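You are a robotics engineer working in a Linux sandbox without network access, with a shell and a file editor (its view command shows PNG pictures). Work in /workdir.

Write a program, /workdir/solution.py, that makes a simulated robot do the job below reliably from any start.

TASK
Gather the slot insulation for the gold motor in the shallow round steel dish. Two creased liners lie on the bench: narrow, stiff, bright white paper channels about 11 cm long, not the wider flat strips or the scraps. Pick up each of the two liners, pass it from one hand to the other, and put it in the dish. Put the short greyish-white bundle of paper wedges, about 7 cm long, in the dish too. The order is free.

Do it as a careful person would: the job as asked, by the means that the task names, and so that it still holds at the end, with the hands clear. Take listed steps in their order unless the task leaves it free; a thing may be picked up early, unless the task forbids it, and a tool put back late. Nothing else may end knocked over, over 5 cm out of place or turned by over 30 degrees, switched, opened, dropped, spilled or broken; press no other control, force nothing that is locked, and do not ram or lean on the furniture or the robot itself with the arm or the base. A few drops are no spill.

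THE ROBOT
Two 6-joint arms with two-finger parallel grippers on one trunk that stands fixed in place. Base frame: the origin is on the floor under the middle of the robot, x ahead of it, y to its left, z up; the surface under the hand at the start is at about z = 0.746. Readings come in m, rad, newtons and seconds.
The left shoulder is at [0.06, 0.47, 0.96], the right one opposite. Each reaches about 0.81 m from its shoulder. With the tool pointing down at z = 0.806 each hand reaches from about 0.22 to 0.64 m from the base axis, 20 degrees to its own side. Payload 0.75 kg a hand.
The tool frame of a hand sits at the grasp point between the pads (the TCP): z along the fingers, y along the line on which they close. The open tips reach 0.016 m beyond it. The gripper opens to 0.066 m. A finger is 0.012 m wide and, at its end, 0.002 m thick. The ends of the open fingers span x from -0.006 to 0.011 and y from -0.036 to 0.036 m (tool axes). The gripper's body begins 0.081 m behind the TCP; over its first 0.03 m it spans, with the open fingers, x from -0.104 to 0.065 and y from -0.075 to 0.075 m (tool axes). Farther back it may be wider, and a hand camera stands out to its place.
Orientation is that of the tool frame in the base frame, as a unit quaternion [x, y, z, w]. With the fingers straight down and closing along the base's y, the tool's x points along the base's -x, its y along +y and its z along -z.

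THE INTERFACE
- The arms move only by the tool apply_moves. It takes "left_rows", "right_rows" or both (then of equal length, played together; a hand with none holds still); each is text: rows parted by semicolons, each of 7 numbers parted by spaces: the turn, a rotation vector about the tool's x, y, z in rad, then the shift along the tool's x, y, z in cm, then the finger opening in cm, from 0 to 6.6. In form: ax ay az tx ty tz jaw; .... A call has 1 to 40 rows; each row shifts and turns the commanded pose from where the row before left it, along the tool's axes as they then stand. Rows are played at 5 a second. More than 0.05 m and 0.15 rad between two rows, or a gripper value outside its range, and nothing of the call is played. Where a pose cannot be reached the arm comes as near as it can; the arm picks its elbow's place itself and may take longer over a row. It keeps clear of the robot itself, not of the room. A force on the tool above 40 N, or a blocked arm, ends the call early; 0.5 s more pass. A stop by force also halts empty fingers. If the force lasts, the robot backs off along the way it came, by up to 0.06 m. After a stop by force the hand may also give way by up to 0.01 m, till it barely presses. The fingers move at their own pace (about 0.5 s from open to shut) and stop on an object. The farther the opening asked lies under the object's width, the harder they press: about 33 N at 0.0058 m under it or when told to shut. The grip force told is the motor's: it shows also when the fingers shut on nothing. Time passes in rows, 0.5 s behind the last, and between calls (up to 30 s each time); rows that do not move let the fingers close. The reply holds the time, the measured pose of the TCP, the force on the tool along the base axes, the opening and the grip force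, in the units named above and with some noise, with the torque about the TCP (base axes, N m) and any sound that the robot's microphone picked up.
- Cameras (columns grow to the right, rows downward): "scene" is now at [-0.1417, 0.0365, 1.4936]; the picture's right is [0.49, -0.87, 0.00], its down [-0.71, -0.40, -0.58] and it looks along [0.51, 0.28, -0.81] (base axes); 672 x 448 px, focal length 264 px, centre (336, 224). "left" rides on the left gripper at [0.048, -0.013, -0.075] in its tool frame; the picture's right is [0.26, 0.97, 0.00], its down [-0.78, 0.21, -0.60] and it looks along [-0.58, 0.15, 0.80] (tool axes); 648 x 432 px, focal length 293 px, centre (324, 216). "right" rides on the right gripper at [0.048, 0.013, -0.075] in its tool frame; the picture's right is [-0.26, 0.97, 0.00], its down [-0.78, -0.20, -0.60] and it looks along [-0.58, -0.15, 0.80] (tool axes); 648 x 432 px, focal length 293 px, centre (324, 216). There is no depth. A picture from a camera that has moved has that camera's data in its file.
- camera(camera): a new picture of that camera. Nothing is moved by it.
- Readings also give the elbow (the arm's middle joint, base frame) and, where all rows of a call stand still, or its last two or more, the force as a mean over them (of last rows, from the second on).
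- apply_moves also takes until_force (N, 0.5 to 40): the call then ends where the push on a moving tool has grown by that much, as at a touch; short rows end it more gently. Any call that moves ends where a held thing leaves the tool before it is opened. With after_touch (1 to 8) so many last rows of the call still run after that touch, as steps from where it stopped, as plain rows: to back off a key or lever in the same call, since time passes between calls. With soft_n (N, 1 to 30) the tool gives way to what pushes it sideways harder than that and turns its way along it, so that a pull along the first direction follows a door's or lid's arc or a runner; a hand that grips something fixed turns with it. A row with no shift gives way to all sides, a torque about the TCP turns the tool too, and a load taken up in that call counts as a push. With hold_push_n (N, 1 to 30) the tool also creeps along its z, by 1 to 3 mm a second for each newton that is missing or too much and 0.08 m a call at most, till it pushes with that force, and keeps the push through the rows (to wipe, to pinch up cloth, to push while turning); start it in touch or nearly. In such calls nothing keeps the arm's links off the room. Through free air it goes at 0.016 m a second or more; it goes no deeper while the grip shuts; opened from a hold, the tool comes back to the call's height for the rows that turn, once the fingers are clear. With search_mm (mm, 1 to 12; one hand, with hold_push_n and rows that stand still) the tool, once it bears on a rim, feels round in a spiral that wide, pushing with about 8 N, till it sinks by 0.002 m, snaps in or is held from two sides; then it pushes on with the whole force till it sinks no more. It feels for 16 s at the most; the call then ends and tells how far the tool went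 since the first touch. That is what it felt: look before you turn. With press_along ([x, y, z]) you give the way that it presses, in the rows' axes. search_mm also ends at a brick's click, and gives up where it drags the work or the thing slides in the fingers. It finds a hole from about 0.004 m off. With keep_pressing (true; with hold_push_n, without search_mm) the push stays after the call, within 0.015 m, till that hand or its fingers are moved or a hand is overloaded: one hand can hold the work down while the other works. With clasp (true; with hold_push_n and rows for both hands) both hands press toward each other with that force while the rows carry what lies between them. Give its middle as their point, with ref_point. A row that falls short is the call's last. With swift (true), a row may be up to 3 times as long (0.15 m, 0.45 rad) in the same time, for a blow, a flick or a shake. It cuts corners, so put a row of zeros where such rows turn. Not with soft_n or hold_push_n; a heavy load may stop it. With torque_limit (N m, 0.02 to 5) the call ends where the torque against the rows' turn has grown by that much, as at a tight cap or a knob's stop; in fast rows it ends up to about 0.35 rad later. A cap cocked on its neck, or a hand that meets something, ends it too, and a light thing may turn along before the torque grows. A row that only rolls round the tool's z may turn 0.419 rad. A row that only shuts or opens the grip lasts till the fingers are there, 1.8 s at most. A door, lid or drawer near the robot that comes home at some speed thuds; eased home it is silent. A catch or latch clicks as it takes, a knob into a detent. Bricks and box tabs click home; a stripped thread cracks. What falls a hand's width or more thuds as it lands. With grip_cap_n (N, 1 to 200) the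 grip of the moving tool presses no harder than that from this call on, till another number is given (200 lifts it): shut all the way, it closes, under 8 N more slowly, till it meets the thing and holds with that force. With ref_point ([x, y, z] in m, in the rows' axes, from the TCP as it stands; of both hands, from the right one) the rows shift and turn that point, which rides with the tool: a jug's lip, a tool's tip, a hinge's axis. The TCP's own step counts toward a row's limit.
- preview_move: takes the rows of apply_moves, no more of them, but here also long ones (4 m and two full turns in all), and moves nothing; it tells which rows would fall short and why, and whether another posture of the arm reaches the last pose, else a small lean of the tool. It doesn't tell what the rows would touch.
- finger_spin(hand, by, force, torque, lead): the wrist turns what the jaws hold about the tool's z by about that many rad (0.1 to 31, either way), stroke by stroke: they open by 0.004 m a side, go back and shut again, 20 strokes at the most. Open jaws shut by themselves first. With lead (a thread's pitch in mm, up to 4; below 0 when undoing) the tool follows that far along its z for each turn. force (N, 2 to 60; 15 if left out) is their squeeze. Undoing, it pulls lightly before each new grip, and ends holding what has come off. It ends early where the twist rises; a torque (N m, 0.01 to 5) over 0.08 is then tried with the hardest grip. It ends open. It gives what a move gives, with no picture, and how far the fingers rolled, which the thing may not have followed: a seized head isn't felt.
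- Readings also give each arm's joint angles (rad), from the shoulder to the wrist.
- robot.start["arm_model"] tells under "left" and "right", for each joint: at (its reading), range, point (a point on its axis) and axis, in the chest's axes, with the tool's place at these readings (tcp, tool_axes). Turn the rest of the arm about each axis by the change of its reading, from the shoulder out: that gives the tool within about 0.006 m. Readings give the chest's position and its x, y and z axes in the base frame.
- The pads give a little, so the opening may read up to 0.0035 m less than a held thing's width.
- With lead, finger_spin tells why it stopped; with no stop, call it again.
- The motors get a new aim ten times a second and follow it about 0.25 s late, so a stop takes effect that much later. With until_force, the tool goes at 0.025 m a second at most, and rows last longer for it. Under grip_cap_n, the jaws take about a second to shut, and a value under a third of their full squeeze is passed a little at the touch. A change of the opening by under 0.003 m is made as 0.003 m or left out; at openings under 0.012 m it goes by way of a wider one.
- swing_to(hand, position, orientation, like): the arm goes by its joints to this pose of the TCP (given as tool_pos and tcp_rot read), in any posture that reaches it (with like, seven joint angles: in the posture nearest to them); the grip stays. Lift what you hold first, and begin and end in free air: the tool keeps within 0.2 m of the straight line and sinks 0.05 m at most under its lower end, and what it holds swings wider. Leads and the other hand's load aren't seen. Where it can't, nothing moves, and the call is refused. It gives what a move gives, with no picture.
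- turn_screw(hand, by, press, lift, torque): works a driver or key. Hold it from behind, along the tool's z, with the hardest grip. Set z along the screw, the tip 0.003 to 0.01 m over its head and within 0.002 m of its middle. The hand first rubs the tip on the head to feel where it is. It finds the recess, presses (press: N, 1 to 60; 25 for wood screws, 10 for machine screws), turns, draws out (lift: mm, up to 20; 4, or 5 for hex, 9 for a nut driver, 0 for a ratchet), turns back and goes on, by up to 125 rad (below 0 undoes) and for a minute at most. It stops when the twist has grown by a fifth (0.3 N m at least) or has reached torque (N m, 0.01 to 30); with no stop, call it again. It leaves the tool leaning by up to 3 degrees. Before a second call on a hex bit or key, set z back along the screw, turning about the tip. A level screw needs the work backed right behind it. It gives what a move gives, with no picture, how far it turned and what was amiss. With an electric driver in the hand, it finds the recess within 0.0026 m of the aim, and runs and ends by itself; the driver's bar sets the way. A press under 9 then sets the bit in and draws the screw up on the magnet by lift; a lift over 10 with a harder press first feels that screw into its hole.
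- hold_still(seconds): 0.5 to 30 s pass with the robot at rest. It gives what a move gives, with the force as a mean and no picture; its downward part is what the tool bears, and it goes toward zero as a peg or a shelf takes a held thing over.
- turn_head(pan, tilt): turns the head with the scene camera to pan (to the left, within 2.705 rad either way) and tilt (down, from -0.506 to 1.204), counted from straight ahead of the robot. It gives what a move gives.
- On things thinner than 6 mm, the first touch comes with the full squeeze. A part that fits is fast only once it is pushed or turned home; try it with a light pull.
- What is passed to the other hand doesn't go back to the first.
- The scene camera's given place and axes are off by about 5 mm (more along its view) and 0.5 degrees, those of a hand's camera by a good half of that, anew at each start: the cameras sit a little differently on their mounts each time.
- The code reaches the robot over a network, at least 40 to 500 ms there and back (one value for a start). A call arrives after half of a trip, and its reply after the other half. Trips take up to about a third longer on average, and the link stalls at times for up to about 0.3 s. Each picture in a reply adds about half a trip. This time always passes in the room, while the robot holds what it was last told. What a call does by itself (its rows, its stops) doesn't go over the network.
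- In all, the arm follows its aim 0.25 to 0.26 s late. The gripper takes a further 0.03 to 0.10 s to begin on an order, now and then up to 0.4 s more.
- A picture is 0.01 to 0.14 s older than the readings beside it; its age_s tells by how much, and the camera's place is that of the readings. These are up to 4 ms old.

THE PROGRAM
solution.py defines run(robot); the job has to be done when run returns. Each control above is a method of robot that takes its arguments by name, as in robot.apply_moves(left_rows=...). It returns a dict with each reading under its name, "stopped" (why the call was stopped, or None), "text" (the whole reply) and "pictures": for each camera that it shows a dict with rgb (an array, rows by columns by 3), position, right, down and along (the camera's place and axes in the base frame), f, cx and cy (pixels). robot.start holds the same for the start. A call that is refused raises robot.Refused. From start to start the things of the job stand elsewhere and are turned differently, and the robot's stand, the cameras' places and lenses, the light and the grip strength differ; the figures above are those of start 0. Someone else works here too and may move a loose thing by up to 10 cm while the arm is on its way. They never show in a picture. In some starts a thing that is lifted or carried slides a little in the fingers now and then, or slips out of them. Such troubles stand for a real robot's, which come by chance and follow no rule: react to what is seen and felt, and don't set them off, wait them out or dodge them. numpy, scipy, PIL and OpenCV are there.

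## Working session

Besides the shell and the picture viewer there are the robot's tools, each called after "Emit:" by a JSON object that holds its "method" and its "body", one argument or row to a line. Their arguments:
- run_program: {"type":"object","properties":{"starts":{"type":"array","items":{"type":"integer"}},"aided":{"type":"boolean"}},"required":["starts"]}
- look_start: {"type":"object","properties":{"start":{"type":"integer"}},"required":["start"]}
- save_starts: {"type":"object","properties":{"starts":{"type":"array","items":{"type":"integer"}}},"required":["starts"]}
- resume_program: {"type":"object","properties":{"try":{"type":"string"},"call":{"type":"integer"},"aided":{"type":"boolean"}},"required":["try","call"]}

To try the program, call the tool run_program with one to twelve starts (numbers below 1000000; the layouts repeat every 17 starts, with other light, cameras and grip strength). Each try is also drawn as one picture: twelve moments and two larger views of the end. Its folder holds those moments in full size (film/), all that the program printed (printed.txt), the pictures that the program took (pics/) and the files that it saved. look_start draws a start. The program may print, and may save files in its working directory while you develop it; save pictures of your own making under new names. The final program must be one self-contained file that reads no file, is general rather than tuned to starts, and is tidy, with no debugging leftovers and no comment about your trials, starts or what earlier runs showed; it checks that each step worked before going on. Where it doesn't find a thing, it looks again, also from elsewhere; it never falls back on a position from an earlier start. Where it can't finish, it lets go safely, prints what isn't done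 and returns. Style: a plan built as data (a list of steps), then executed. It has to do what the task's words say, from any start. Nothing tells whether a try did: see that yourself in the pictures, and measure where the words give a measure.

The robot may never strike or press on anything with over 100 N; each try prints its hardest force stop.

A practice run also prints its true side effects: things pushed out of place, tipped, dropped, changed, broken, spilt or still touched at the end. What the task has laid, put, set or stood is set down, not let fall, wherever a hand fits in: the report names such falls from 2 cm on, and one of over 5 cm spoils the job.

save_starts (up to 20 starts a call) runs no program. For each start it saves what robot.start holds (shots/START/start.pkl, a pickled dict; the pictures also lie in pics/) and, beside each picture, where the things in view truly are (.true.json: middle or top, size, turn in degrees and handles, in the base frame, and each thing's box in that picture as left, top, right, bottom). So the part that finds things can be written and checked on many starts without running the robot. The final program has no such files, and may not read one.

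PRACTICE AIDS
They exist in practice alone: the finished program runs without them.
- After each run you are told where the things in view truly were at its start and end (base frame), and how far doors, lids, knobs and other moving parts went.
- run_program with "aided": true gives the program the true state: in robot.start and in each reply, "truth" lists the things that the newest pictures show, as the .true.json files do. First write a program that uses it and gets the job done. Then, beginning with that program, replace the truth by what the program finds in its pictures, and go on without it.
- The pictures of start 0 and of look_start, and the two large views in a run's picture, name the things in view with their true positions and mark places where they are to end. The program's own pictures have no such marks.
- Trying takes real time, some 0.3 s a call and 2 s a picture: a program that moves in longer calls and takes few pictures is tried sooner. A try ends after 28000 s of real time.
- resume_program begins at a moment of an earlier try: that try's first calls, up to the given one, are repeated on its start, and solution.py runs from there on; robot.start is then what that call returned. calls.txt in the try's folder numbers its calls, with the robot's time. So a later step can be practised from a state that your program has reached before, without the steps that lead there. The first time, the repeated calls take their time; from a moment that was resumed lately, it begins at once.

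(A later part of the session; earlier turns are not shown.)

View /workdir/pics/m0.png

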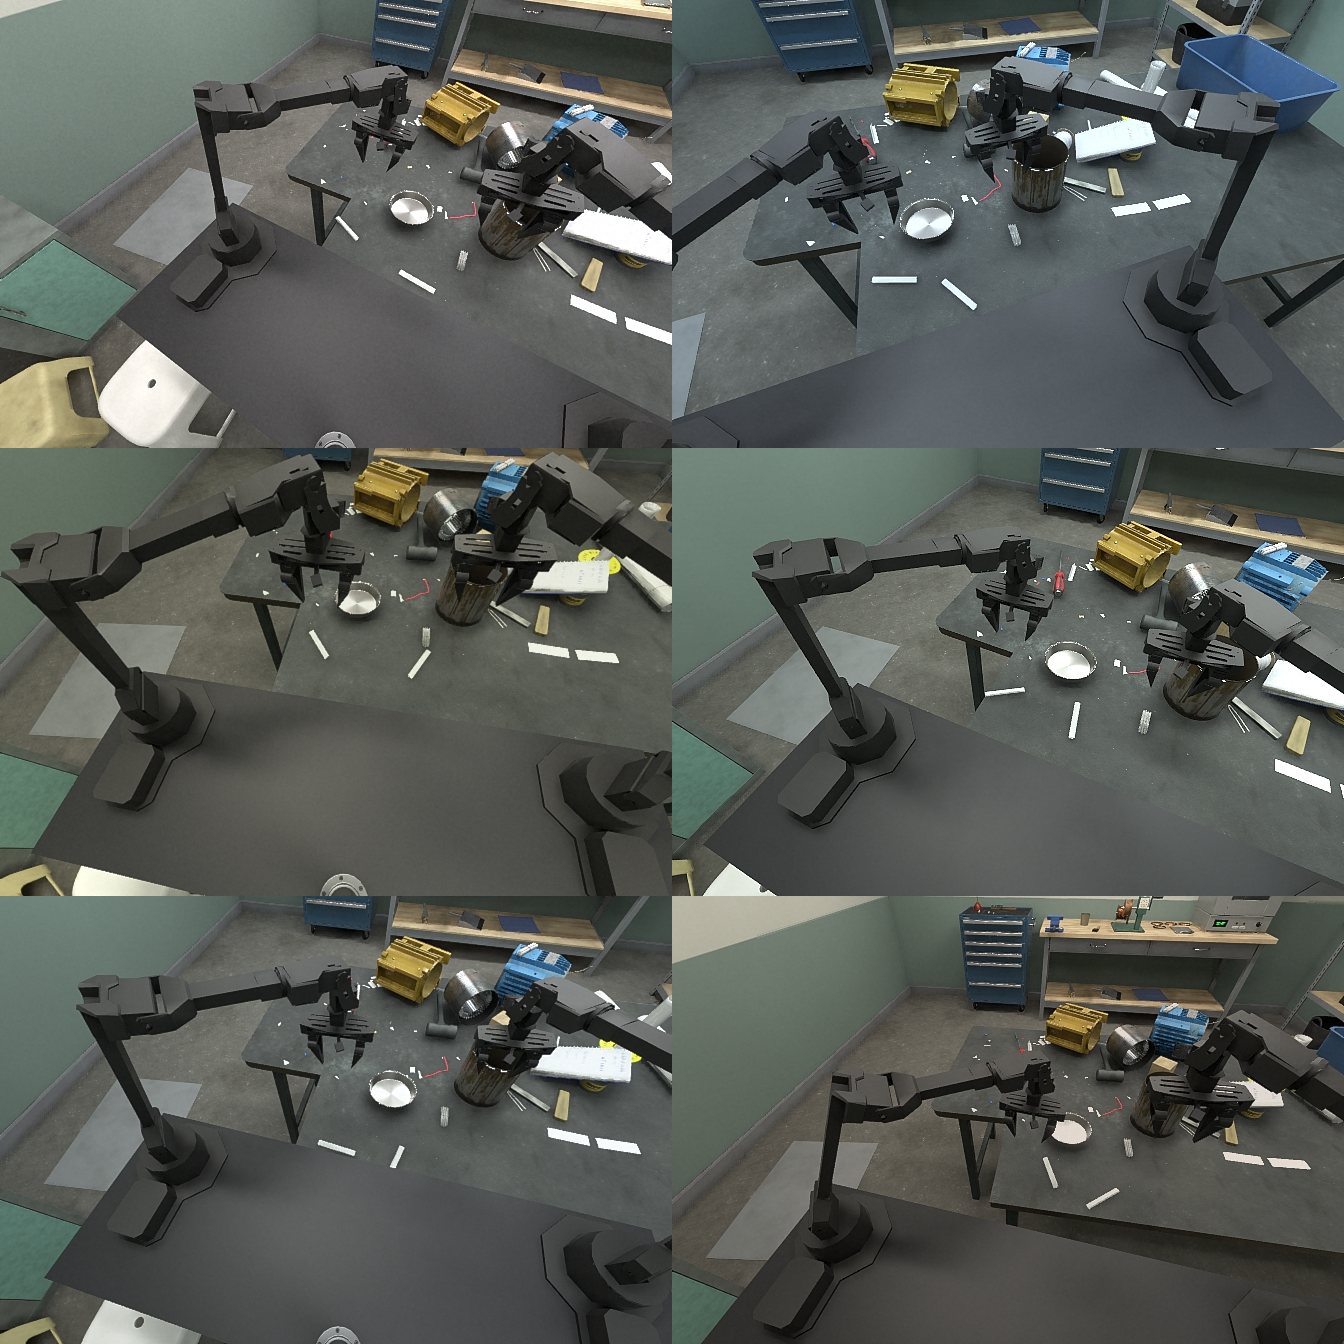

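View /workdir/pics/m1.png

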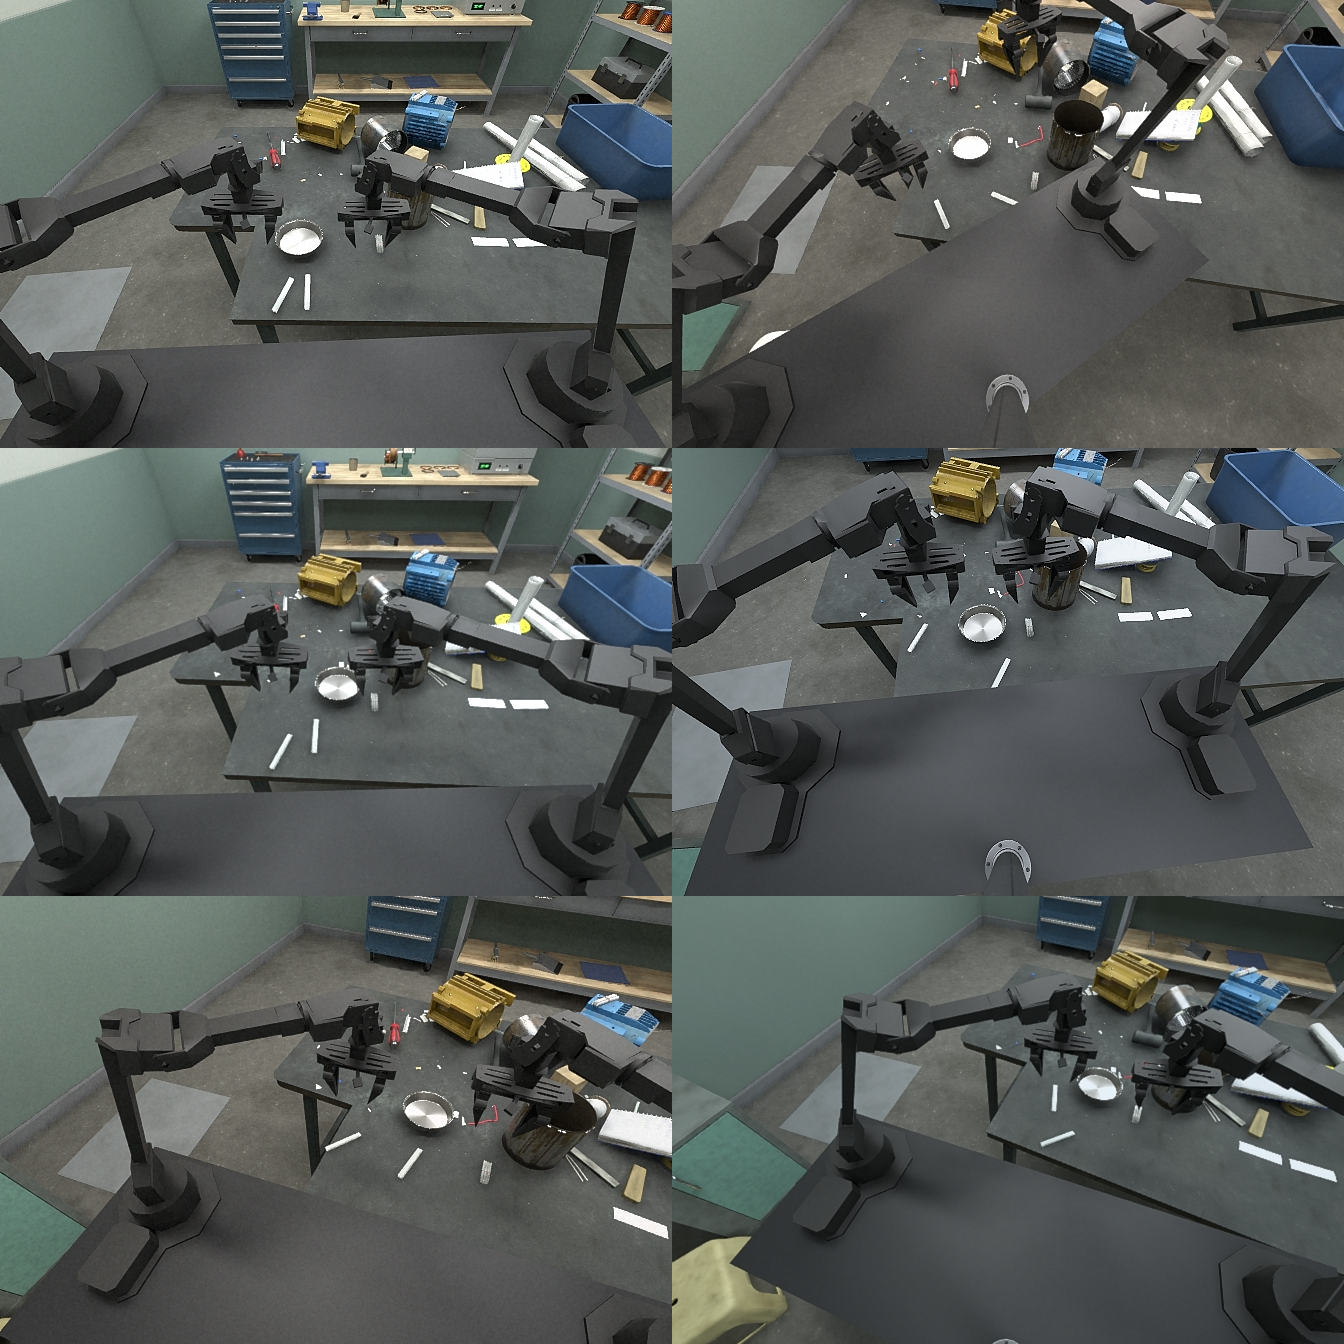

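View /workdir/pics/m2.png

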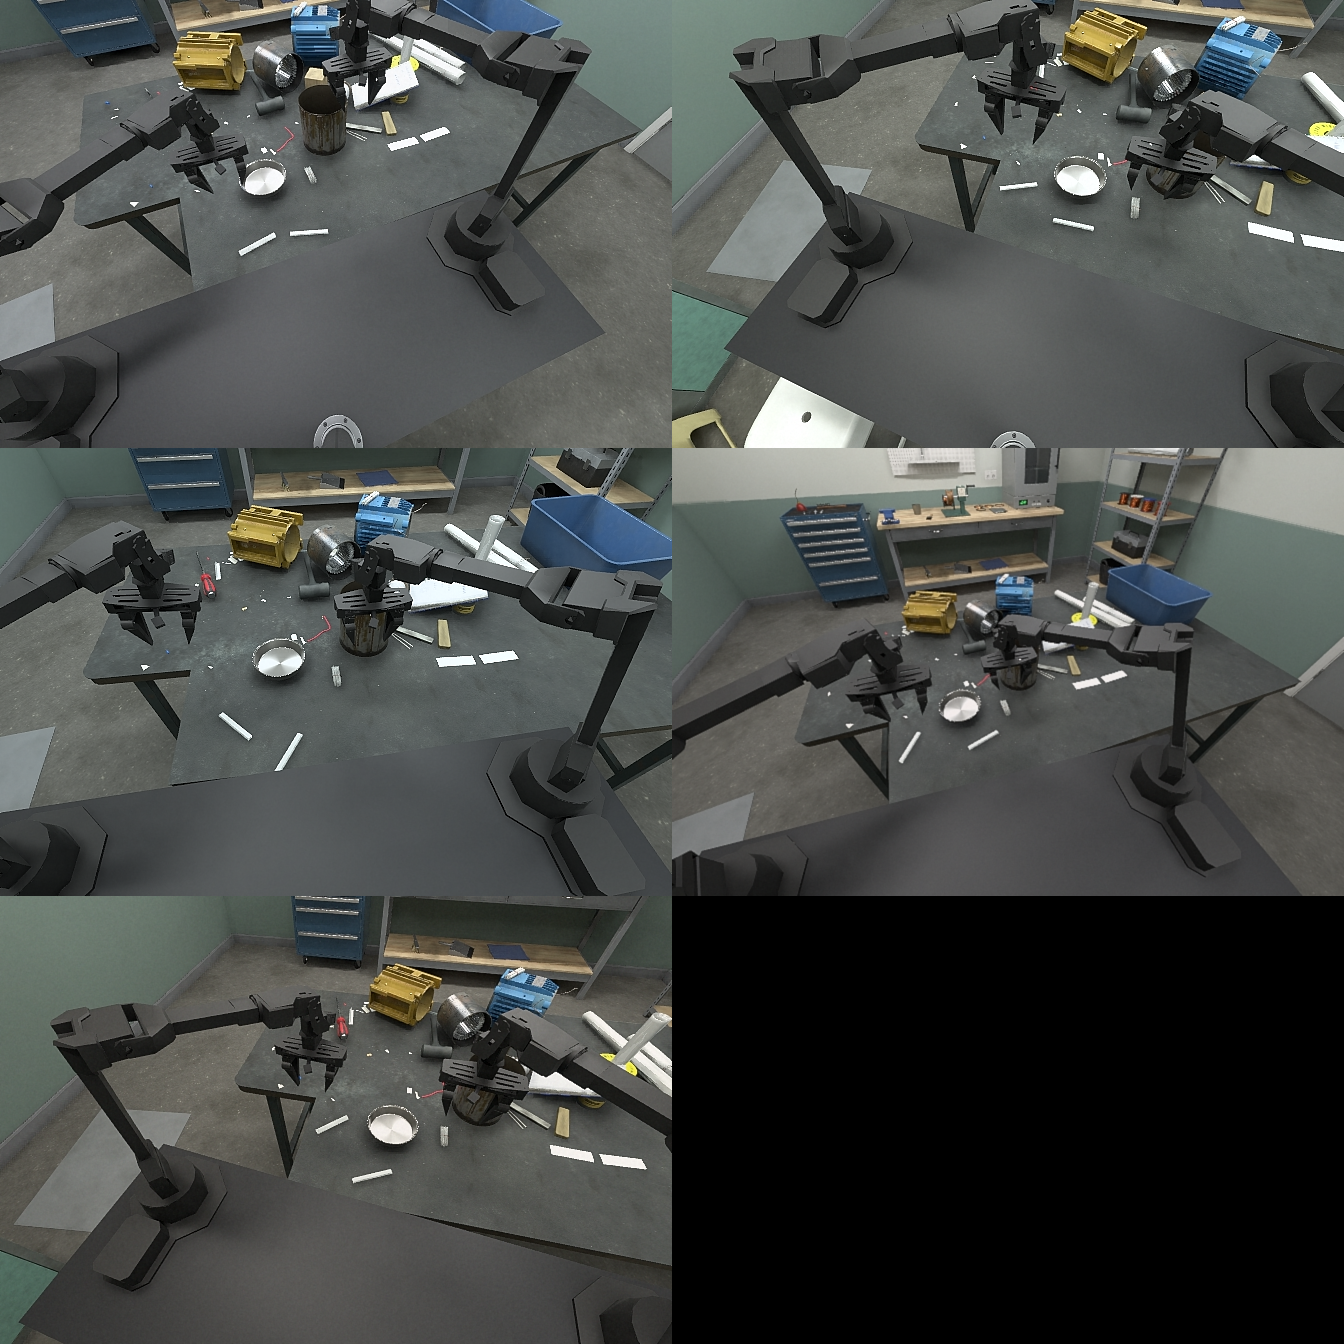

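```bash
cd /workdir; python3 -c "
from PIL import Image
im=Image.new('RGB',(648*2,432*2))
for i,(s,c) in enumerate([(9,'left'),(9,'right'),(11,'left'),(6,'right')]):
    im.paste(Image.open(f'shots/{s}/pics/000_{c}.png'),(648*(i%2),432*(i//2)))
im.save('pics/h.png')
import pickle,numpy as np
from scipy.spatial.transform import Rotation as R
np.set_printoptions(precision=4,suppress=True)
for s in range(6):
    d=pickle.load(open(f'shots/{s}/start.pkl','rb'))
    for h in ('left','right'):
        r=R.from_quat(d[h+'_tcp_rot']).as_matrix();p=d['pictures'][h]
        print(s,h,r.T@(p['position']-d[h+'_tool_pos']),r.T@p['right'],r.T@p['down'],r.T@p['along'])
"
```

```text
0 left [ 0.0481 -0.0134 -0.0754] [ 0.2578  0.9662 -0.0011] [-0.7758  0.2063 -0.5963] [-0.5759  0.1546  0.8028]
0 right [ 0.0488  0.0125 -0.0758] [-0.2545  0.9671  0.0012] [-0.7752 -0.2031 -0.5982] [-0.5783 -0.1531  0.8013]
1 left [ 0.0478 -0.0134 -0.0753] [ 0.2569  0.9665 -0.0017] [-0.7753  0.205  -0.5973] [-0.5769  0.1548  0.802 ]
1 right [ 0.0484  0.0126 -0.0762] [-0.2567  0.9665  0.0001] [-0.7756 -0.2059 -0.5967] [-0.5766 -0.1532  0.8024]
2 left [ 0.0482 -0.0132 -0.0752] [ 0.2551  0.9669 -0.0015] [-0.7751  0.2036 -0.5981] [-0.5781  0.1538  0.8013]
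2 right [ 0.0486  0.0123 -0.0759] [-0.2565  0.9665  0.0003] [-0.7747 -0.2055 -0.598 ] [-0.5779 -0.1537  0.8015]
3 left [ 0.0481 -0.0134 -0.0753] [0.2554 0.9668 0.0003] [-0.7765  0.2054 -0.5956] [-0.5759  0.1519  0.8033]
3 right [ 0.0483  0.0122 -0.0758] [-0.2564  0.9665  0.0011] [-0.776  -0.2052 -0.5963] [-0.5762 -0.1538  0.8027]
4 left [ 0.0481 -0.0134 -0.075 ] [ 0.255   0.9669 -0.0013] [-0.775   0.2037 -0.5982] [-0.5781  0.1535  0.8013]
4 right [ 0.0486  0.0122 -0.0761] [-0.2564  0.9665 -0.0001] [-0.7755 -0.2057 -0.597 ] [-0.577  -0.1529  0.8023]
5 left [ 0.0481 -0.0139 -0.0751] [ 0.2561  0.9667 -0.002 ] [-0.7757  0.2043 -0.5971] [-0.5768  0.1544  0.8021]
5 right [ 0.0487  0.0124 -0.0758] [-0.2566  0.9664 -0.0012] [-0.7743 -0.2064 -0.5982] [-0.5783 -0.1527  0.8013]
```

View /workdir/pics/h.png

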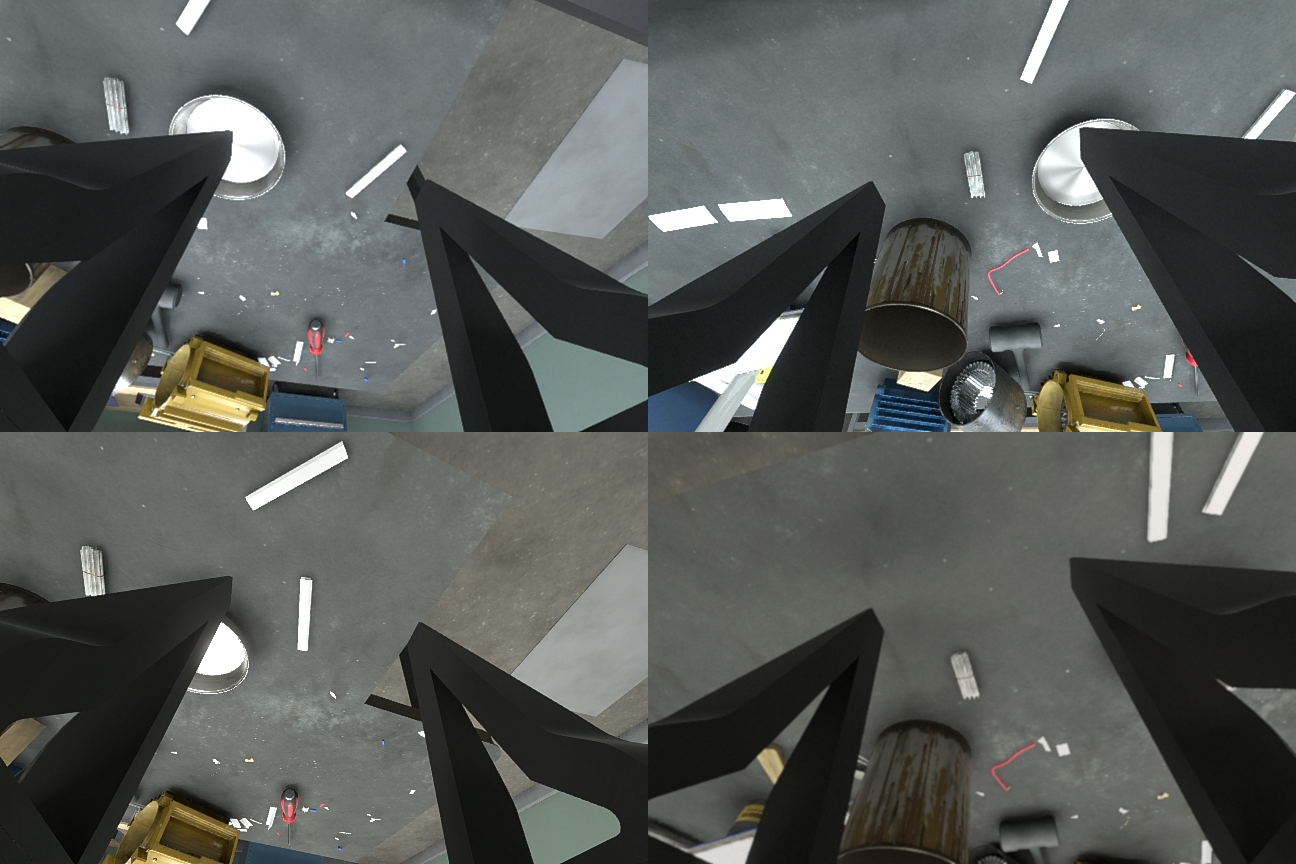

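```bash
mkdir -p /workdir/dev && cd /workdir; cat > dev/camerr.py <<'E'
import json,pickle,numpy as np
from scipy.spatial.transform import Rotation as R
from scipy.optimize import least_squares
np.set_printoptions(precision=1,suppress=True,linewidth=150)
for s in range(17):
    d=pickle.load(open(f'shots/{s}/start.pkl','rb'))
    out=[]
    for c in ('scene','left','right'):
        p=d['pictures'][c];H,W=p['rgb'].shape[:2]
        P=[];U=[]
        for t in json.load(open(f'shots/{s}/pics/000_{c}.true.json'))['things']:
            if 'box' in t and t['name'] in('creased slot liner','short wedge bundle','paper scrap','paper offcut'):
                b=t['box']
                if b[0]>0 and b[1]>0 and b[2]<W and b[3]<H: P.append(t['centre']);U.append([(b[0]+b[2])/2,(b[1]+b[3])/2])
        if len(P)<2: out.append(f'{c} -');continue
        P=np.array(P);U=np.array(U);M=np.array([p['right'],p['down'],p['along']])
        def res(x):
            q=(P-p['position'])@R.from_rotvec(x).as_matrix()@M.T
            return (q[:,:2]/q[:,2:]*p['f']+[p['cx'],p['cy']]-U).ravel()
        r=least_squares(res,np.zeros(3),loss='soft_l1')
        out.append(f'{c} n{len(P)} {np.degrees(r.x)} rms {np.sqrt(np.mean(r.fun**2)):.1f}')
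    print(s,' | '.join(out))
E
python3 dev/camerr.py
```

```text
0 scene n3 [0.1 0.  0.1] rms 0.1 | left - | right n4 [-2.8 -1.2  2.9] rms 0.8
1 scene n4 [ 0.4 -0.1 -0.3] rms 0.3 | left n2 [-0.3  2.8  0.3] rms 2.0 | right n4 [-0.8 -0.4  1.8] rms 0.6
2 scene n3 [ 1.2 -0.2 -0.2] rms 0.5 | left n2 [-1.3 -0.  -3.1] rms 1.7 | right n2 [-0.3 -0.6 -0.4] rms 1.0
3 scene n4 [-0.1 -0.2 -0.2] rms 0.2 | left n2 [ 0.2 -0.8  3.1] rms 0.1 | right n3 [-0.5  0.1  2.8] rms 0.3
4 scene n3 [ 0.7 -0.2 -0.6] rms 2.3 | left - | right -
5 scene n3 [ 0.2  0.  -0.2] rms 0.2 | left - | right n3 [-0.3  1.3  1.7] rms 1.9
6 scene n3 [ 0.  -0.6 -0.4] rms 0.4 | left n2 [2.1 0.6 0.6] rms 0.3 | right n3 [-1.   2.8 -1.7] rms 1.0
7 scene n3 [ 0.  -0.1 -0.2] rms 1.2 | left - | right n2 [-1.1  0.3  3.8] rms 0.7
8 scene n3 [-0.3 -0.  -0.2] rms 0.3 | left n3 [ 1.4 -2.7  0.5] rms 7.1 | right n4 [4.6 1.5 3.6] rms 1.1
9 scene n3 [ 0.1 -0.  -0.3] rms 0.5 | left n2 [ 0.1 -2.3  1. ] rms 2.0 | right n2 [-1.8  1.   4.4] rms 0.8
10 scene n3 [-0.1 -0.3  0. ] rms 0.3 | left n3 [ 0.5 -1.8  3.1] rms 1.8 | right n5 [ 2.9  2.2 -1.1] rms 0.8
11 scene n3 [-0.  -0.4  0.5] rms 0.5 | left n3 [-4.7 -0.3  1.8] rms 1.5 | right n3 [-0.1 -2.3 -1.2] rms 6.7
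12 scene n3 [ 0.5  0.3 -0.3] rms 0.4 | left n3 [ 1.3  2.5 -1.2] rms 1.1 | right -
13 scene n4 [0.3 0.7 0.7] rms 0.4 | left n3 [-0.4  2.1 -1.4] rms 1.3 | right n3 [ 1.4 -2.1 -0.9] rms 0.6
14 scene n3 [-0.4 -0.2  0.9] rms 0.5 | left - | right n2 [2.6 0.3 1.7] rms 0.4
15 scene n3 [ 0.1 -0.1  0. ] rms 0.2 | left n4 [-2.4 -0.   1. ] rms 4.5 | right n3 [-0.6 -1.1  1.5] rms 0.9
16 scene n3 [ 0.1  0.2 -0.3] rms 0.3 | left n2 [-0.1  1.1  1.6] rms 0.0 | right n3 [ 1.6  2.4 -0.6] rms 0.5
```

```bash
cd /workdir; cat > dev/exp_base.py <<'E'
import numpy as np, pickle, time, os
from scipy.spatial.transform import Rotation as Rot
np.set_printoptions(precision=4,suppress=True,linewidth=200)
class X:
    def __init__(s,robot):
        s.r=robot; s.last=robot.start; s.log=[('start',{},robot.start)]
        s.cmd={h:s.pose(h) for h in('left','right')}; s.jaw={h:6.6 for h in s.cmd}
    def pose(s,h): return np.array(s.last[h+'_tool_pos']),Rot.from_quat(s.last[h+'_tcp_rot']).as_matrix()
    def call(s,name,**k):
        r=getattr(s.r,name)(**k); s.log.append((name,k,r))
        if 'left_tool_pos' in r: s.last=r
        return r
    def rows(s,h,p,R,n,jaw):
        p0,R0=s.cmd[h]; w=Rot.from_matrix(R0.T@R).as_rotvec()/n; out=[]
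        for i in range(n):
            Ri=R0@Rot.from_rotvec(w*i).as_matrix(); t=Ri.T@(p-p0)/n*100
            out.append(' '.join(f'{v:.5f}' for v in [*w,*t,jaw]))
        return out
    def move(s,h,p=None,R=None,jaw=None,step=.03,still=0,tag='',**k):
        p0,R0=s.cmd[h]; p=p0 if p is None else np.array(p); R=R0 if R is None else R
        if jaw is not None: s.jaw[h]=jaw
        n=int(max(1,np.ceil(np.linalg.norm(p-p0)/step),np.ceil(Rot.from_matrix(R0.T@R).magnitude()/.13)))
        rows=s.rows(h,p,R,n,s.jaw[h])+[f'0 0 0 0 0 0 {s.jaw[h]}']*still
        r=s.call('apply_moves',**{h+'_rows':'; '.join(rows)},**k); s.cmd[h]=(p,R); s.show(h,tag,r); return r
    def swing(s,h,p,R,tag='',**k):
        r=s.call('swing_to',hand=h,position=[float(v) for v in p],orientation=[float(v) for v in Rot.from_matrix(R).as_quat()],**k); s.cmd[h]=(np.array(p),R); s.show(h,tag,r); return r
    def show(s,h,tag,r):
        p,R=s.cmd[h]; q,Q=s.pose(h)
        print(len(s.log)-1,tag,h,'t',r['time_s'],'cmd',p,'err mm',np.round((q-p)*1e3,1),'deg',np.round(np.degrees(Rot.from_matrix(Q@R.T).as_rotvec()),1),'F',r[h+'_ft_force'],'w',r[h+'_grip_width'],r[h+'_grip_force'],'stop',r['stopped'],list(r.get('pictures',{})))
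    def save(s): pickle.dump(s.log,open('log.pkl','wb'))
def down(a):
    x=np.array([-np.cos(a),-np.sin(a),0]);z=np.array([0,0,-1.]);return np.column_stack([x,np.cross(z,x),z])
E
cat > dev/exp1.py <<'E'
def run(robot):
    x=X(robot)
    try:
        print(os.getcwd(), list(robot.start))
        tr=robot.start['truth']; print(tr)
        things=tr['things'] if isinstance(tr,dict) else tr
        L=[t for t in things if 'creased' in t['name']]; L.sort(key=lambda t:t['centre'][1]); t=L[0]
        c=np.array(t['centre']); a=np.radians(t['yaw']+90); h='left'
        if np.sin(a)>0: a-=np.pi
        for i in range(3): r=x.move(h,tag='zero')
        print(r['text']); print({k:v for k,v in r.items() if k not in('text','pictures')})
        x.move('right',[.35,-.3,1.08])
        R=down(a); g=c+R[:,0]*.03
        for dz in (.15,.08,.045):
            x.move(h,g+[0,0,dz],R,still=2,tag='above'); r=x.call('camera',camera=h)
        print(r['text']); print({k:v for k,v in r.items() if k not in('text','pictures')})
        x.move(h,tag='zero');x.move(h,tag='zero')
        x.move(h,g+[0,0,.05],R,still=2,tag='up5');x.move(h,g+[0,0,.045],R,still=2,tag='dn5')
        x.move(h,g+[0.005,0,.045],R,still=2,tag='x5');x.move(h,g+[0,0,.045],R,still=2,tag='x0')
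        x.move(h,g+[0,0.005,.045],R,still=2,tag='y5');x.move(h,g+[0,0,.045],R,still=2,tag='y0')
        r=x.move(h,g+[0,0,0.0],R,step=.004,tag='touch',until_force=6); print(r['text'])
        x.call('camera',camera=h)
        x.cmd[h]=x.pose(h)
        x.move(h,tag='zero',still=2);x.move(h,tag='zero',still=2)
        r=x.move(h,jaw=0,still=5,grip_cap_n=6,tag='close'); print(r['text'])
        x.call('camera',camera=h)
        x.move(h,x.cmd[h][0]+[0,0,.06],tag='lift',step=.015)
        r=x.call('camera',camera=h); print(r['truth'])
        r=x.call('camera',camera='scene')
        r=x.call('preview_move',left_rows='0 0 0 -40 0 0 0'); print(r)
    finally: x.save()
E
cat dev/exp_base.py dev/exp1.py > solution.py
```

```text
(no output)
```

Emit:
{"method": "run_program", "body": {
  "starts": [0],
  "aided": true
}}

```text
start 0: the program ran to its end; ended at 35 s after 28 calls; force stops 0; side effects: none; picture: runs/002_start0/film.png
truly, at the start (base frame, m): creased slot liner middle [0.324, 0.257, 0.75], turned 155.0 degrees; steel parts dish middle [0.49, 0.094, 0.767], turned 98.0 degrees; creased slot liner middle [0.257, -0.018, 0.75], turned -5.0 degrees; short wedge bundle middle [0.392, -0.117, 0.753], turned 93.0 degrees; paper scrap middle [0.459, 0.25, 0.747], turned 93.0 degrees; open varnish can middle [0.542, -0.217, 0.831], turned 113.0 degrees; paper offcut middle [0.567, 0.005, 0.746], its own corners [[0.553, 0.01, 0.746], [0.556, -0.006, 0.746], [0.581, -0.001, 0.746], [0.578, 0.015, 0.746]], 100% lying open; paper scrap middle [0.549, -0.025, 0.747], turned 93.0 degrees
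truly, at the end (base frame, m): creased slot liner middle [0.324, 0.257, 0.75], turned 155.0 degrees; steel parts dish middle [0.49, 0.094, 0.767], turned 98.0 degrees; creased slot liner middle [0.257, -0.018, 0.75], turned -5.0 degrees; short wedge bundle middle [0.392, -0.117, 0.753], turned 93.0 degrees; open varnish can middle [0.542, -0.217, 0.831], turned 113.0 degrees; red wire offcut middle [0.602, -0.074, 0.748], turned 93.0 degrees; white wire offcut middle [0.524, -0.339, 0.747], turned 93.0 degrees; flat liner blank middle [0.427, -0.481, 0.747], its own corners [[0.443, -0.425, 0.746], [0.409, -0.425, 0.746], [0.411, -0.537, 0.746], [0.445, -0.537, 0.746]], 100% lying open; flat steel bar middle [0.582, -0.318, 0.751], turned 147.0 degrees; wooden tamping stick middle [0.539, -0.473, 0.753], turned 77.0 degrees
ear posture reaches the last pose from here)', 'left hand would fall short': 'row 1 (row 1: joint 2 at its end (1 is at the shoulder); short by 0.287 m and 0.0 rad; no clear posture reaches the last pose from here)', 'truth': [{'name': 'creased slot liner', 'centre': [0.324, 0.257, 0.75], 'size': [0.015, 0.112, 0.008], 'yaw': 155.0, 'tilt': 0, 'foot_top_z': [0.746, 0.754]}, {'name': 'steel parts dish', 'centre': [0.49, 0.094, 0.767], 'size': [0.15, 0.146, 0.042], 'yaw': 98.0, 'tilt': 0, 'foot_top_z': [0.746, 0.788]}, {'name': 'creased slot liner', 'centre': [0.257, -0.018, 0.75], 'size': [0.015, 0.112, 0.008], 'yaw': -5.0, 'tilt': 0, 'foot_top_z': [0.746, 0.754]}, {'name': 'short wedge bundle', 'centre': [0.392, -0.117, 0.753], 'size': [0.021, 0.014, 0.07], 'yaw': 93.0, 'tilt': 90, 'foot_top_z': [0.746, 0.76]}, {'name': 'paper scrap', 'centre': [0.549, -0.025, 0.747], 'size': [0.017, 0.034, 0.002], 'yaw': 93.0, 'tilt': 0, 'foot_top_z': [0.746, 0.748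]}, {'name': 'paper scrap', 'centre': [0.459, 0.25, 0.747], 'size': [0.016, 0.011, 0.002], 'yaw': 93.0, 'tilt': 0, 'foot_top_z': [0.746, 0.748]}, {'name': 'paper offcut', 'centre': [0.567, 0.005, 0.746], 'corners': [[0.553, 0.01, 0.746], [0.556, -0.006, 0.746], [0.581, -0.001, 0.746], [0.578, 0.015, 0.746]], 'top_z': 0.746, 'own_corners': [[0.553, 0.01, 0.746], [0.556, -0.006, 0.746], [0.581, -0.001, 0.746], [0.578, 0.015, 0.746]], 'lies_open': 1.0}, {'name': 'open varnish can', 'centre': [0.542, -0.217, 0.831], 'size': [0.157, 0.156, 0.17], 'yaw': 113.0, 'tilt': 0, 'foot_top_z': [0.746, 0.916]}, {'name': 'red wire offcut', 'centre': [0.602, -0.074, 0.748], 'size': [0.079, 0.116, 0.004], 'yaw': 93.0, 'tilt': 0, 'foot_top_z': [0.746, 0.75]}, {'name': 'white wire offcut', 'centre': [0.524, -0.339, 0.747], 'size': [0.051, 0.078, 0.003], 'yaw': 93.0, 'tilt': 0, 'foot_top_z': [0.746, 0.749]}, {'name': 'flat liner blank', 'centre': [0.427, -0.481, 0.747], 'corners': [[0.411, -0.537, 0.746], [0.445, -0.537, 0.746], [0.443, -0.425, 0.746], [0.409, -0.425, 0.746]], 'top_z': 0.747, 'own_corners': [[0.443, -0.425, 0.746], [0.409, -0.425, 0.746], [0.411, -0.537, 0.746], [0.445, -0.537, 0.746]], 'lies_open': 1.0}, {'name': 'flat steel bar', 'centre': [0.582, -0.318, 0.751], 'size': [0.024, 0.27, 0.011], 'yaw': 147.0, 'tilt': 0, 'foot_top_z': [0.746, 0.757]}, {'name': 'wooden tamping stick', 'centre': [0.539, -0.473, 0.753], 'size': [0.037, 0.125, 0.014], 'yaw': 77.0, 'tilt': 0, 'foot_top_z': [0.746, 0.76]}], 'pictures': {}}
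```

```bash
cd /workdir; ls runs/002_start0 runs/002_start0/*/; cut -c1-420 runs/002_start0/printed.txt | grep -v '^left_\|^right_\|^chest\|^head'; head -c 600 runs/002_start0/calls.txt
```

```text
runs/002_start0:
calls.txt
film
film.png
log.pkl
pics
printed.txt
solution.py

runs/002_start0/film/:
00_0s.png
01_8s.png
02_8s.png
03_14s.png
04_19s.png
05_19s.png
06_24s.png
07_24s.png
08_32s.png
09_35s.png
10_35s.png
11_35s.png

runs/002_start0/pics/:
000_left.json
000_left.png
000_right.json
000_right.png
000_scene.json
000_scene.png
007_left.json
007_left.png
009_left.json
009_left.png
011_left.json
011_left.png
023_left.json
023_left.png
029_left.json
029_left.png
031_left.json
031_left.png
032_scene.json
032_scene.png
/workdir/runs/002_start0 ['stopped', 'text', 'time_s', 'left_tool_pos', 'left_tcp_rot', 'left_ft_force', 'left_ft_torque', 'left_grip_width', 'left_grip_force', 'left_joint angles', 'left_elbow', 'right_tool_pos', 'right_tcp_rot', 'right_ft_force', 'right_ft_torque', 'right_grip_width', 'right_grip_force', 'right_joint angles', 'right_elbow', 'chest position', 'chest axes', 'head pan, tilt', 'truth', 'pictures', 'arm
[{'name': 'creased slot liner', 'centre': [0.324, 0.257, 0.75], 'size': [0.015, 0.112, 0.008], 'yaw': 155.0, 'tilt': 0, 'foot_top_z': [0.746, 0.754]}, {'name': 'steel parts dish', 'centre': [0.49, 0.094, 0.767], 'size': [0.15, 0.146, 0.042], 'yaw': 98.0, 'tilt': 0, 'foot_top_z': [0.746, 0.788]}, {'name': 'creased slot liner', 'centre': [0.257, -0.018, 0.75], 'size': [0.015, 0.112, 0.008], 'yaw': -5.0, 'tilt': 0, 'foo
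1 zero left t 0.8 cmd [0.3683 0.1981 1.0353] err mm [0.1 0.2 0. ] deg [ 0.1 -0.  -0. ] F [-1.0, 1.2, -0.9] w 0.066 0.1 stop None []
2 zero left t 1.7 cmd [0.3683 0.1981 1.0353] err mm [0.1 0.2 0. ] deg [ 0.1 -0.  -0. ] F [-0.9, 0.7, -0.7] w 0.066 0.0 stop None []
3 zero left t 2.5 cmd [0.3683 0.1981 1.0353] err mm [0.1 0.2 0. ] deg [ 0.1 -0.  -0. ] F [-0.5, 0.2, -1.7] w 0.066 0.1 stop None []
time_s: 2.5
left joints allow a turn about the tool's z of: [3.665, -2.269]
{'stopped': None, 'time_s': 2.5, 'left_tool_pos': [0.3684, 0.1983, 1.0353], 'left_tcp_rot': [0.001, 1.0, 0.005, -0.005], 'left_ft_force': [-0.5, 0.2, -1.7], 'left_mean force': [-0.4, 0.82, -0.82], 'left_ft_torque': [-0.21, -0.08, -0.02], 'left_grip_width': 0.066, 'left_grip_force': 0.1, 'left_joint angles': [0.723, 0.185, 0.0, 1.414, 0.0, 1.557, 0.721], 'left_elbow': [0.1449, 0.395, 1.2439], 'right_tool_pos': [0.2736
4  right t 4.8 cmd [ 0.35 -0.3   1.08] err mm [ 1.2  2.7 -5.7] deg [-0.2  1.1 -0. ] F [13.9, 9.2, 6.8] w 0.066 0.0 stop None []
5 above left t 8.5 cmd [0.2596 0.0119 0.9   ] err mm [1.4 2.8 1.6] deg [ 0.4 -0.3  0.4] F [-7.9, 18.2, -1.3] w 0.066 0.1 stop None []
7 above left t 10.4 cmd [0.2596 0.0119 0.83  ] err mm [ 2.7 -1.9  6.6] deg [-0.3 -0.5  0.2] F [1.5, -4.7, 6.1] w 0.066 0.1 stop None []
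9 above left t 12.1 cmd [0.2596 0.0119 0.795 ] err mm [ 2.7 -2.2  7. ] deg [-0.4 -0.6  0.2] F [1.6, -5.3, 5.0] w 0.066 0.1 stop None []
taken
{'stopped': None, 'taken': '', 'truth': [{'name': 'creased slot liner', 'centre': [0.324, 0.257, 0.75], 'size': [0.015, 0.112, 0.008], 'yaw': 155.0, 'tilt': 0, 'foot_top_z': [0.746, 0.754]}, {'name': 'steel parts dish', 'centre': [0.49, 0.094, 0.767], 'size': [0.15, 0.146, 0.042], 'yaw': 98.0, 'tilt': 0, 'foot_top_z': [0.746, 0.788]}, {'name': 'creased slot liner', 'centre': [0.257, -0.018, 0.75], 'size': [0.015, 0.1
11 zero left t 13.2 cmd [0.2596 0.0119 0.795 ] err mm [ 2.7 -2.2  7. ] deg [-0.4 -0.6  0.2] F [1.5, -3.8, 5.8] w 0.066 0.0 stop None []
12 zero left t 14.1 cmd [0.2596 0.0119 0.795 ] err mm [ 2.7 -2.2  7. ] deg [-0.4 -0.6  0.2] F [2.0, -4.9, 5.0] w 0.066 0.0 stop None []
13 up5 left t 15.3 cmd [0.2596 0.0119 0.8   ] err mm [ 2.4 -1.3  2.2] deg [-0.2 -0.5  0.2] F [0.8, -1.5, 1.6] w 0.066 0.1 stop None []
14 dn5 left t 16.6 cmd [0.2596 0.0119 0.795 ] err mm [ 2.4 -1.5  5.8] deg [-0.2 -0.5  0.2] F [2.9, -4.4, 3.9] w 0.066 0.0 stop None []
15 x5 left t 17.9 cmd [0.2646 0.0119 0.795 ] err mm [-0.3  0.6  2.5] deg [ 0.1 -0.3  0.1] F [-7.6, 15.2, 2.8] w 0.066 0.0 stop None []
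16 x0 left t 19.1 cmd [0.2596 0.0119 0.795 ] err mm [ 3.3 -0.2  2.6] deg [ 0.1 -0.2  0.1] F [1.4, -0.1, 2.7] w 0.066 0.1 stop None []
17 y5 left t 20.4 cmd [0.2596 0.0169 0.795 ] err mm [ 0.8  0.5 -3.8] deg [ 0.7 -0.1  0.1] F [5.0, -11.8, -0.4] w 0.066 0.1 stop None []
18 y0 left t 21.6 cmd [0.2596 0.0119 0.795 ] err mm [ 1.7  3.4 -1.2] deg [ 0.5 -0.2  0.1] F [-6.5, 15.0, -0.2] w 0.066 0.0 stop None []
19 touch left t 24.1 cmd [0.2596 0.0119 0.75  ] err mm [ 1.6  2.6 21.2] deg [ 0.8 -0.  -0.1] F [-1.7, 4.2, -2.1] w 0.066 0.1 stop stopped in row 9 (left hand): the force on the tool changed by as much as was asked; the commanded pose now lies on the row's line, as far along as the tool got []
time_s: 24.1
left joints allow a turn about the tool's z of: [2.443, -3.491]
stopped in row 9 (left hand): the force on the tool changed by as much as was asked; the commanded pose now lies on the row's line, as far along as the tool got
21 zero left t 25.6 cmd [0.2612 0.0145 0.7712] err mm [0. 0. 0.] deg [0. 0. 0.] F [-0.8, 4.2, -1.0] w 0.066 0.1 stop None []
22 zero left t 26.8 cmd [0.2612 0.0145 0.7712] err mm [0. 0. 0.] deg [0. 0. 0.] F [-1.2, 3.3, -1.5] w 0.066 0.0 stop None []
23 close left t 32.5 cmd [0.2612 0.0145 0.7712] err mm [0.1 0.  0. ] deg [ 0.1 -0.2 -0. ] F [-0.1, 1.0, -2.5] w 0.0005 0.1 stop None []
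time_s: 32.5
left joints allow a turn about the tool's z of: [2.443, -3.491]
25 lift left t 34.2 cmd [0.2612 0.0145 0.8312] err mm [ -2.    4.2 -13.1] deg [1.4 0.3 0.2] F [-0.9, 2.3, -7.4] w 0.0005 0.2 stop None []
[{'name': 'creased slot liner', 'centre': [0.324, 0.257, 0.75], 'size': [0.015, 0.112, 0.008], 'yaw': 155.0, 'tilt': 0, 'foot_top_z': [0.746, 0.754]}, {'name': 'steel parts dish', 'centre': [0.49, 0.094, 0.767], 'size': [0.15, 0.146, 0.042], 'yaw': 98.0, 'tilt': 0, 'foot_top_z': [0.746, 0.788]}, {'name': 'creased slot liner', 'centre': [0.257, -0.018, 0.75], 'size': [0.015, 0.112, 0.008], 'yaw': -5.0, 'tilt': 0, 'foo
{'stopped': None, 'text': 'left hand would fall short: row 1 (row 1: joint 2 at its end (1 is at the shoulder); short by 0.287 m and 0.0 rad; no clear posture reaches the last pose from here)', 'left hand would fall short': 'row 1 (row 1: joint 2 at its end (1 is at the shoulder); short by 0.287 m and 0.0 rad; no clear posture reaches the last pose from here)', 'truth': [{'name': 'creased slot liner', 'centre': [0.32
1 0.8 s apply_moves
2 1.7 s apply_moves
3 2.5 s apply_moves
4 4.8 s apply_moves
5 8.5 s apply_moves
6 8.6 s camera
7 10.4 s apply_moves
8 10.5 s camera
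9 12.1 s apply_moves
10 12.3 s camera
11 13.2 s apply_moves
12 14.1 s apply_moves
13 15.3 s apply_moves
14 16.6 s apply_moves
15 17.9 s apply_moves
16 19.1 s apply_moves
17 20.4 s apply_moves
18 21.6 s apply_moves
19 24.1 s apply_moves
20 24.2 s camera
21 25.6 s apply_moves
22 26.8 s apply_moves
23 32.5 s apply_moves
24 32.6 s camera
25 34.2 s apply_moves
26 34.4 s camera
27 34.6 s camera
28 34.9 s preview_move
```

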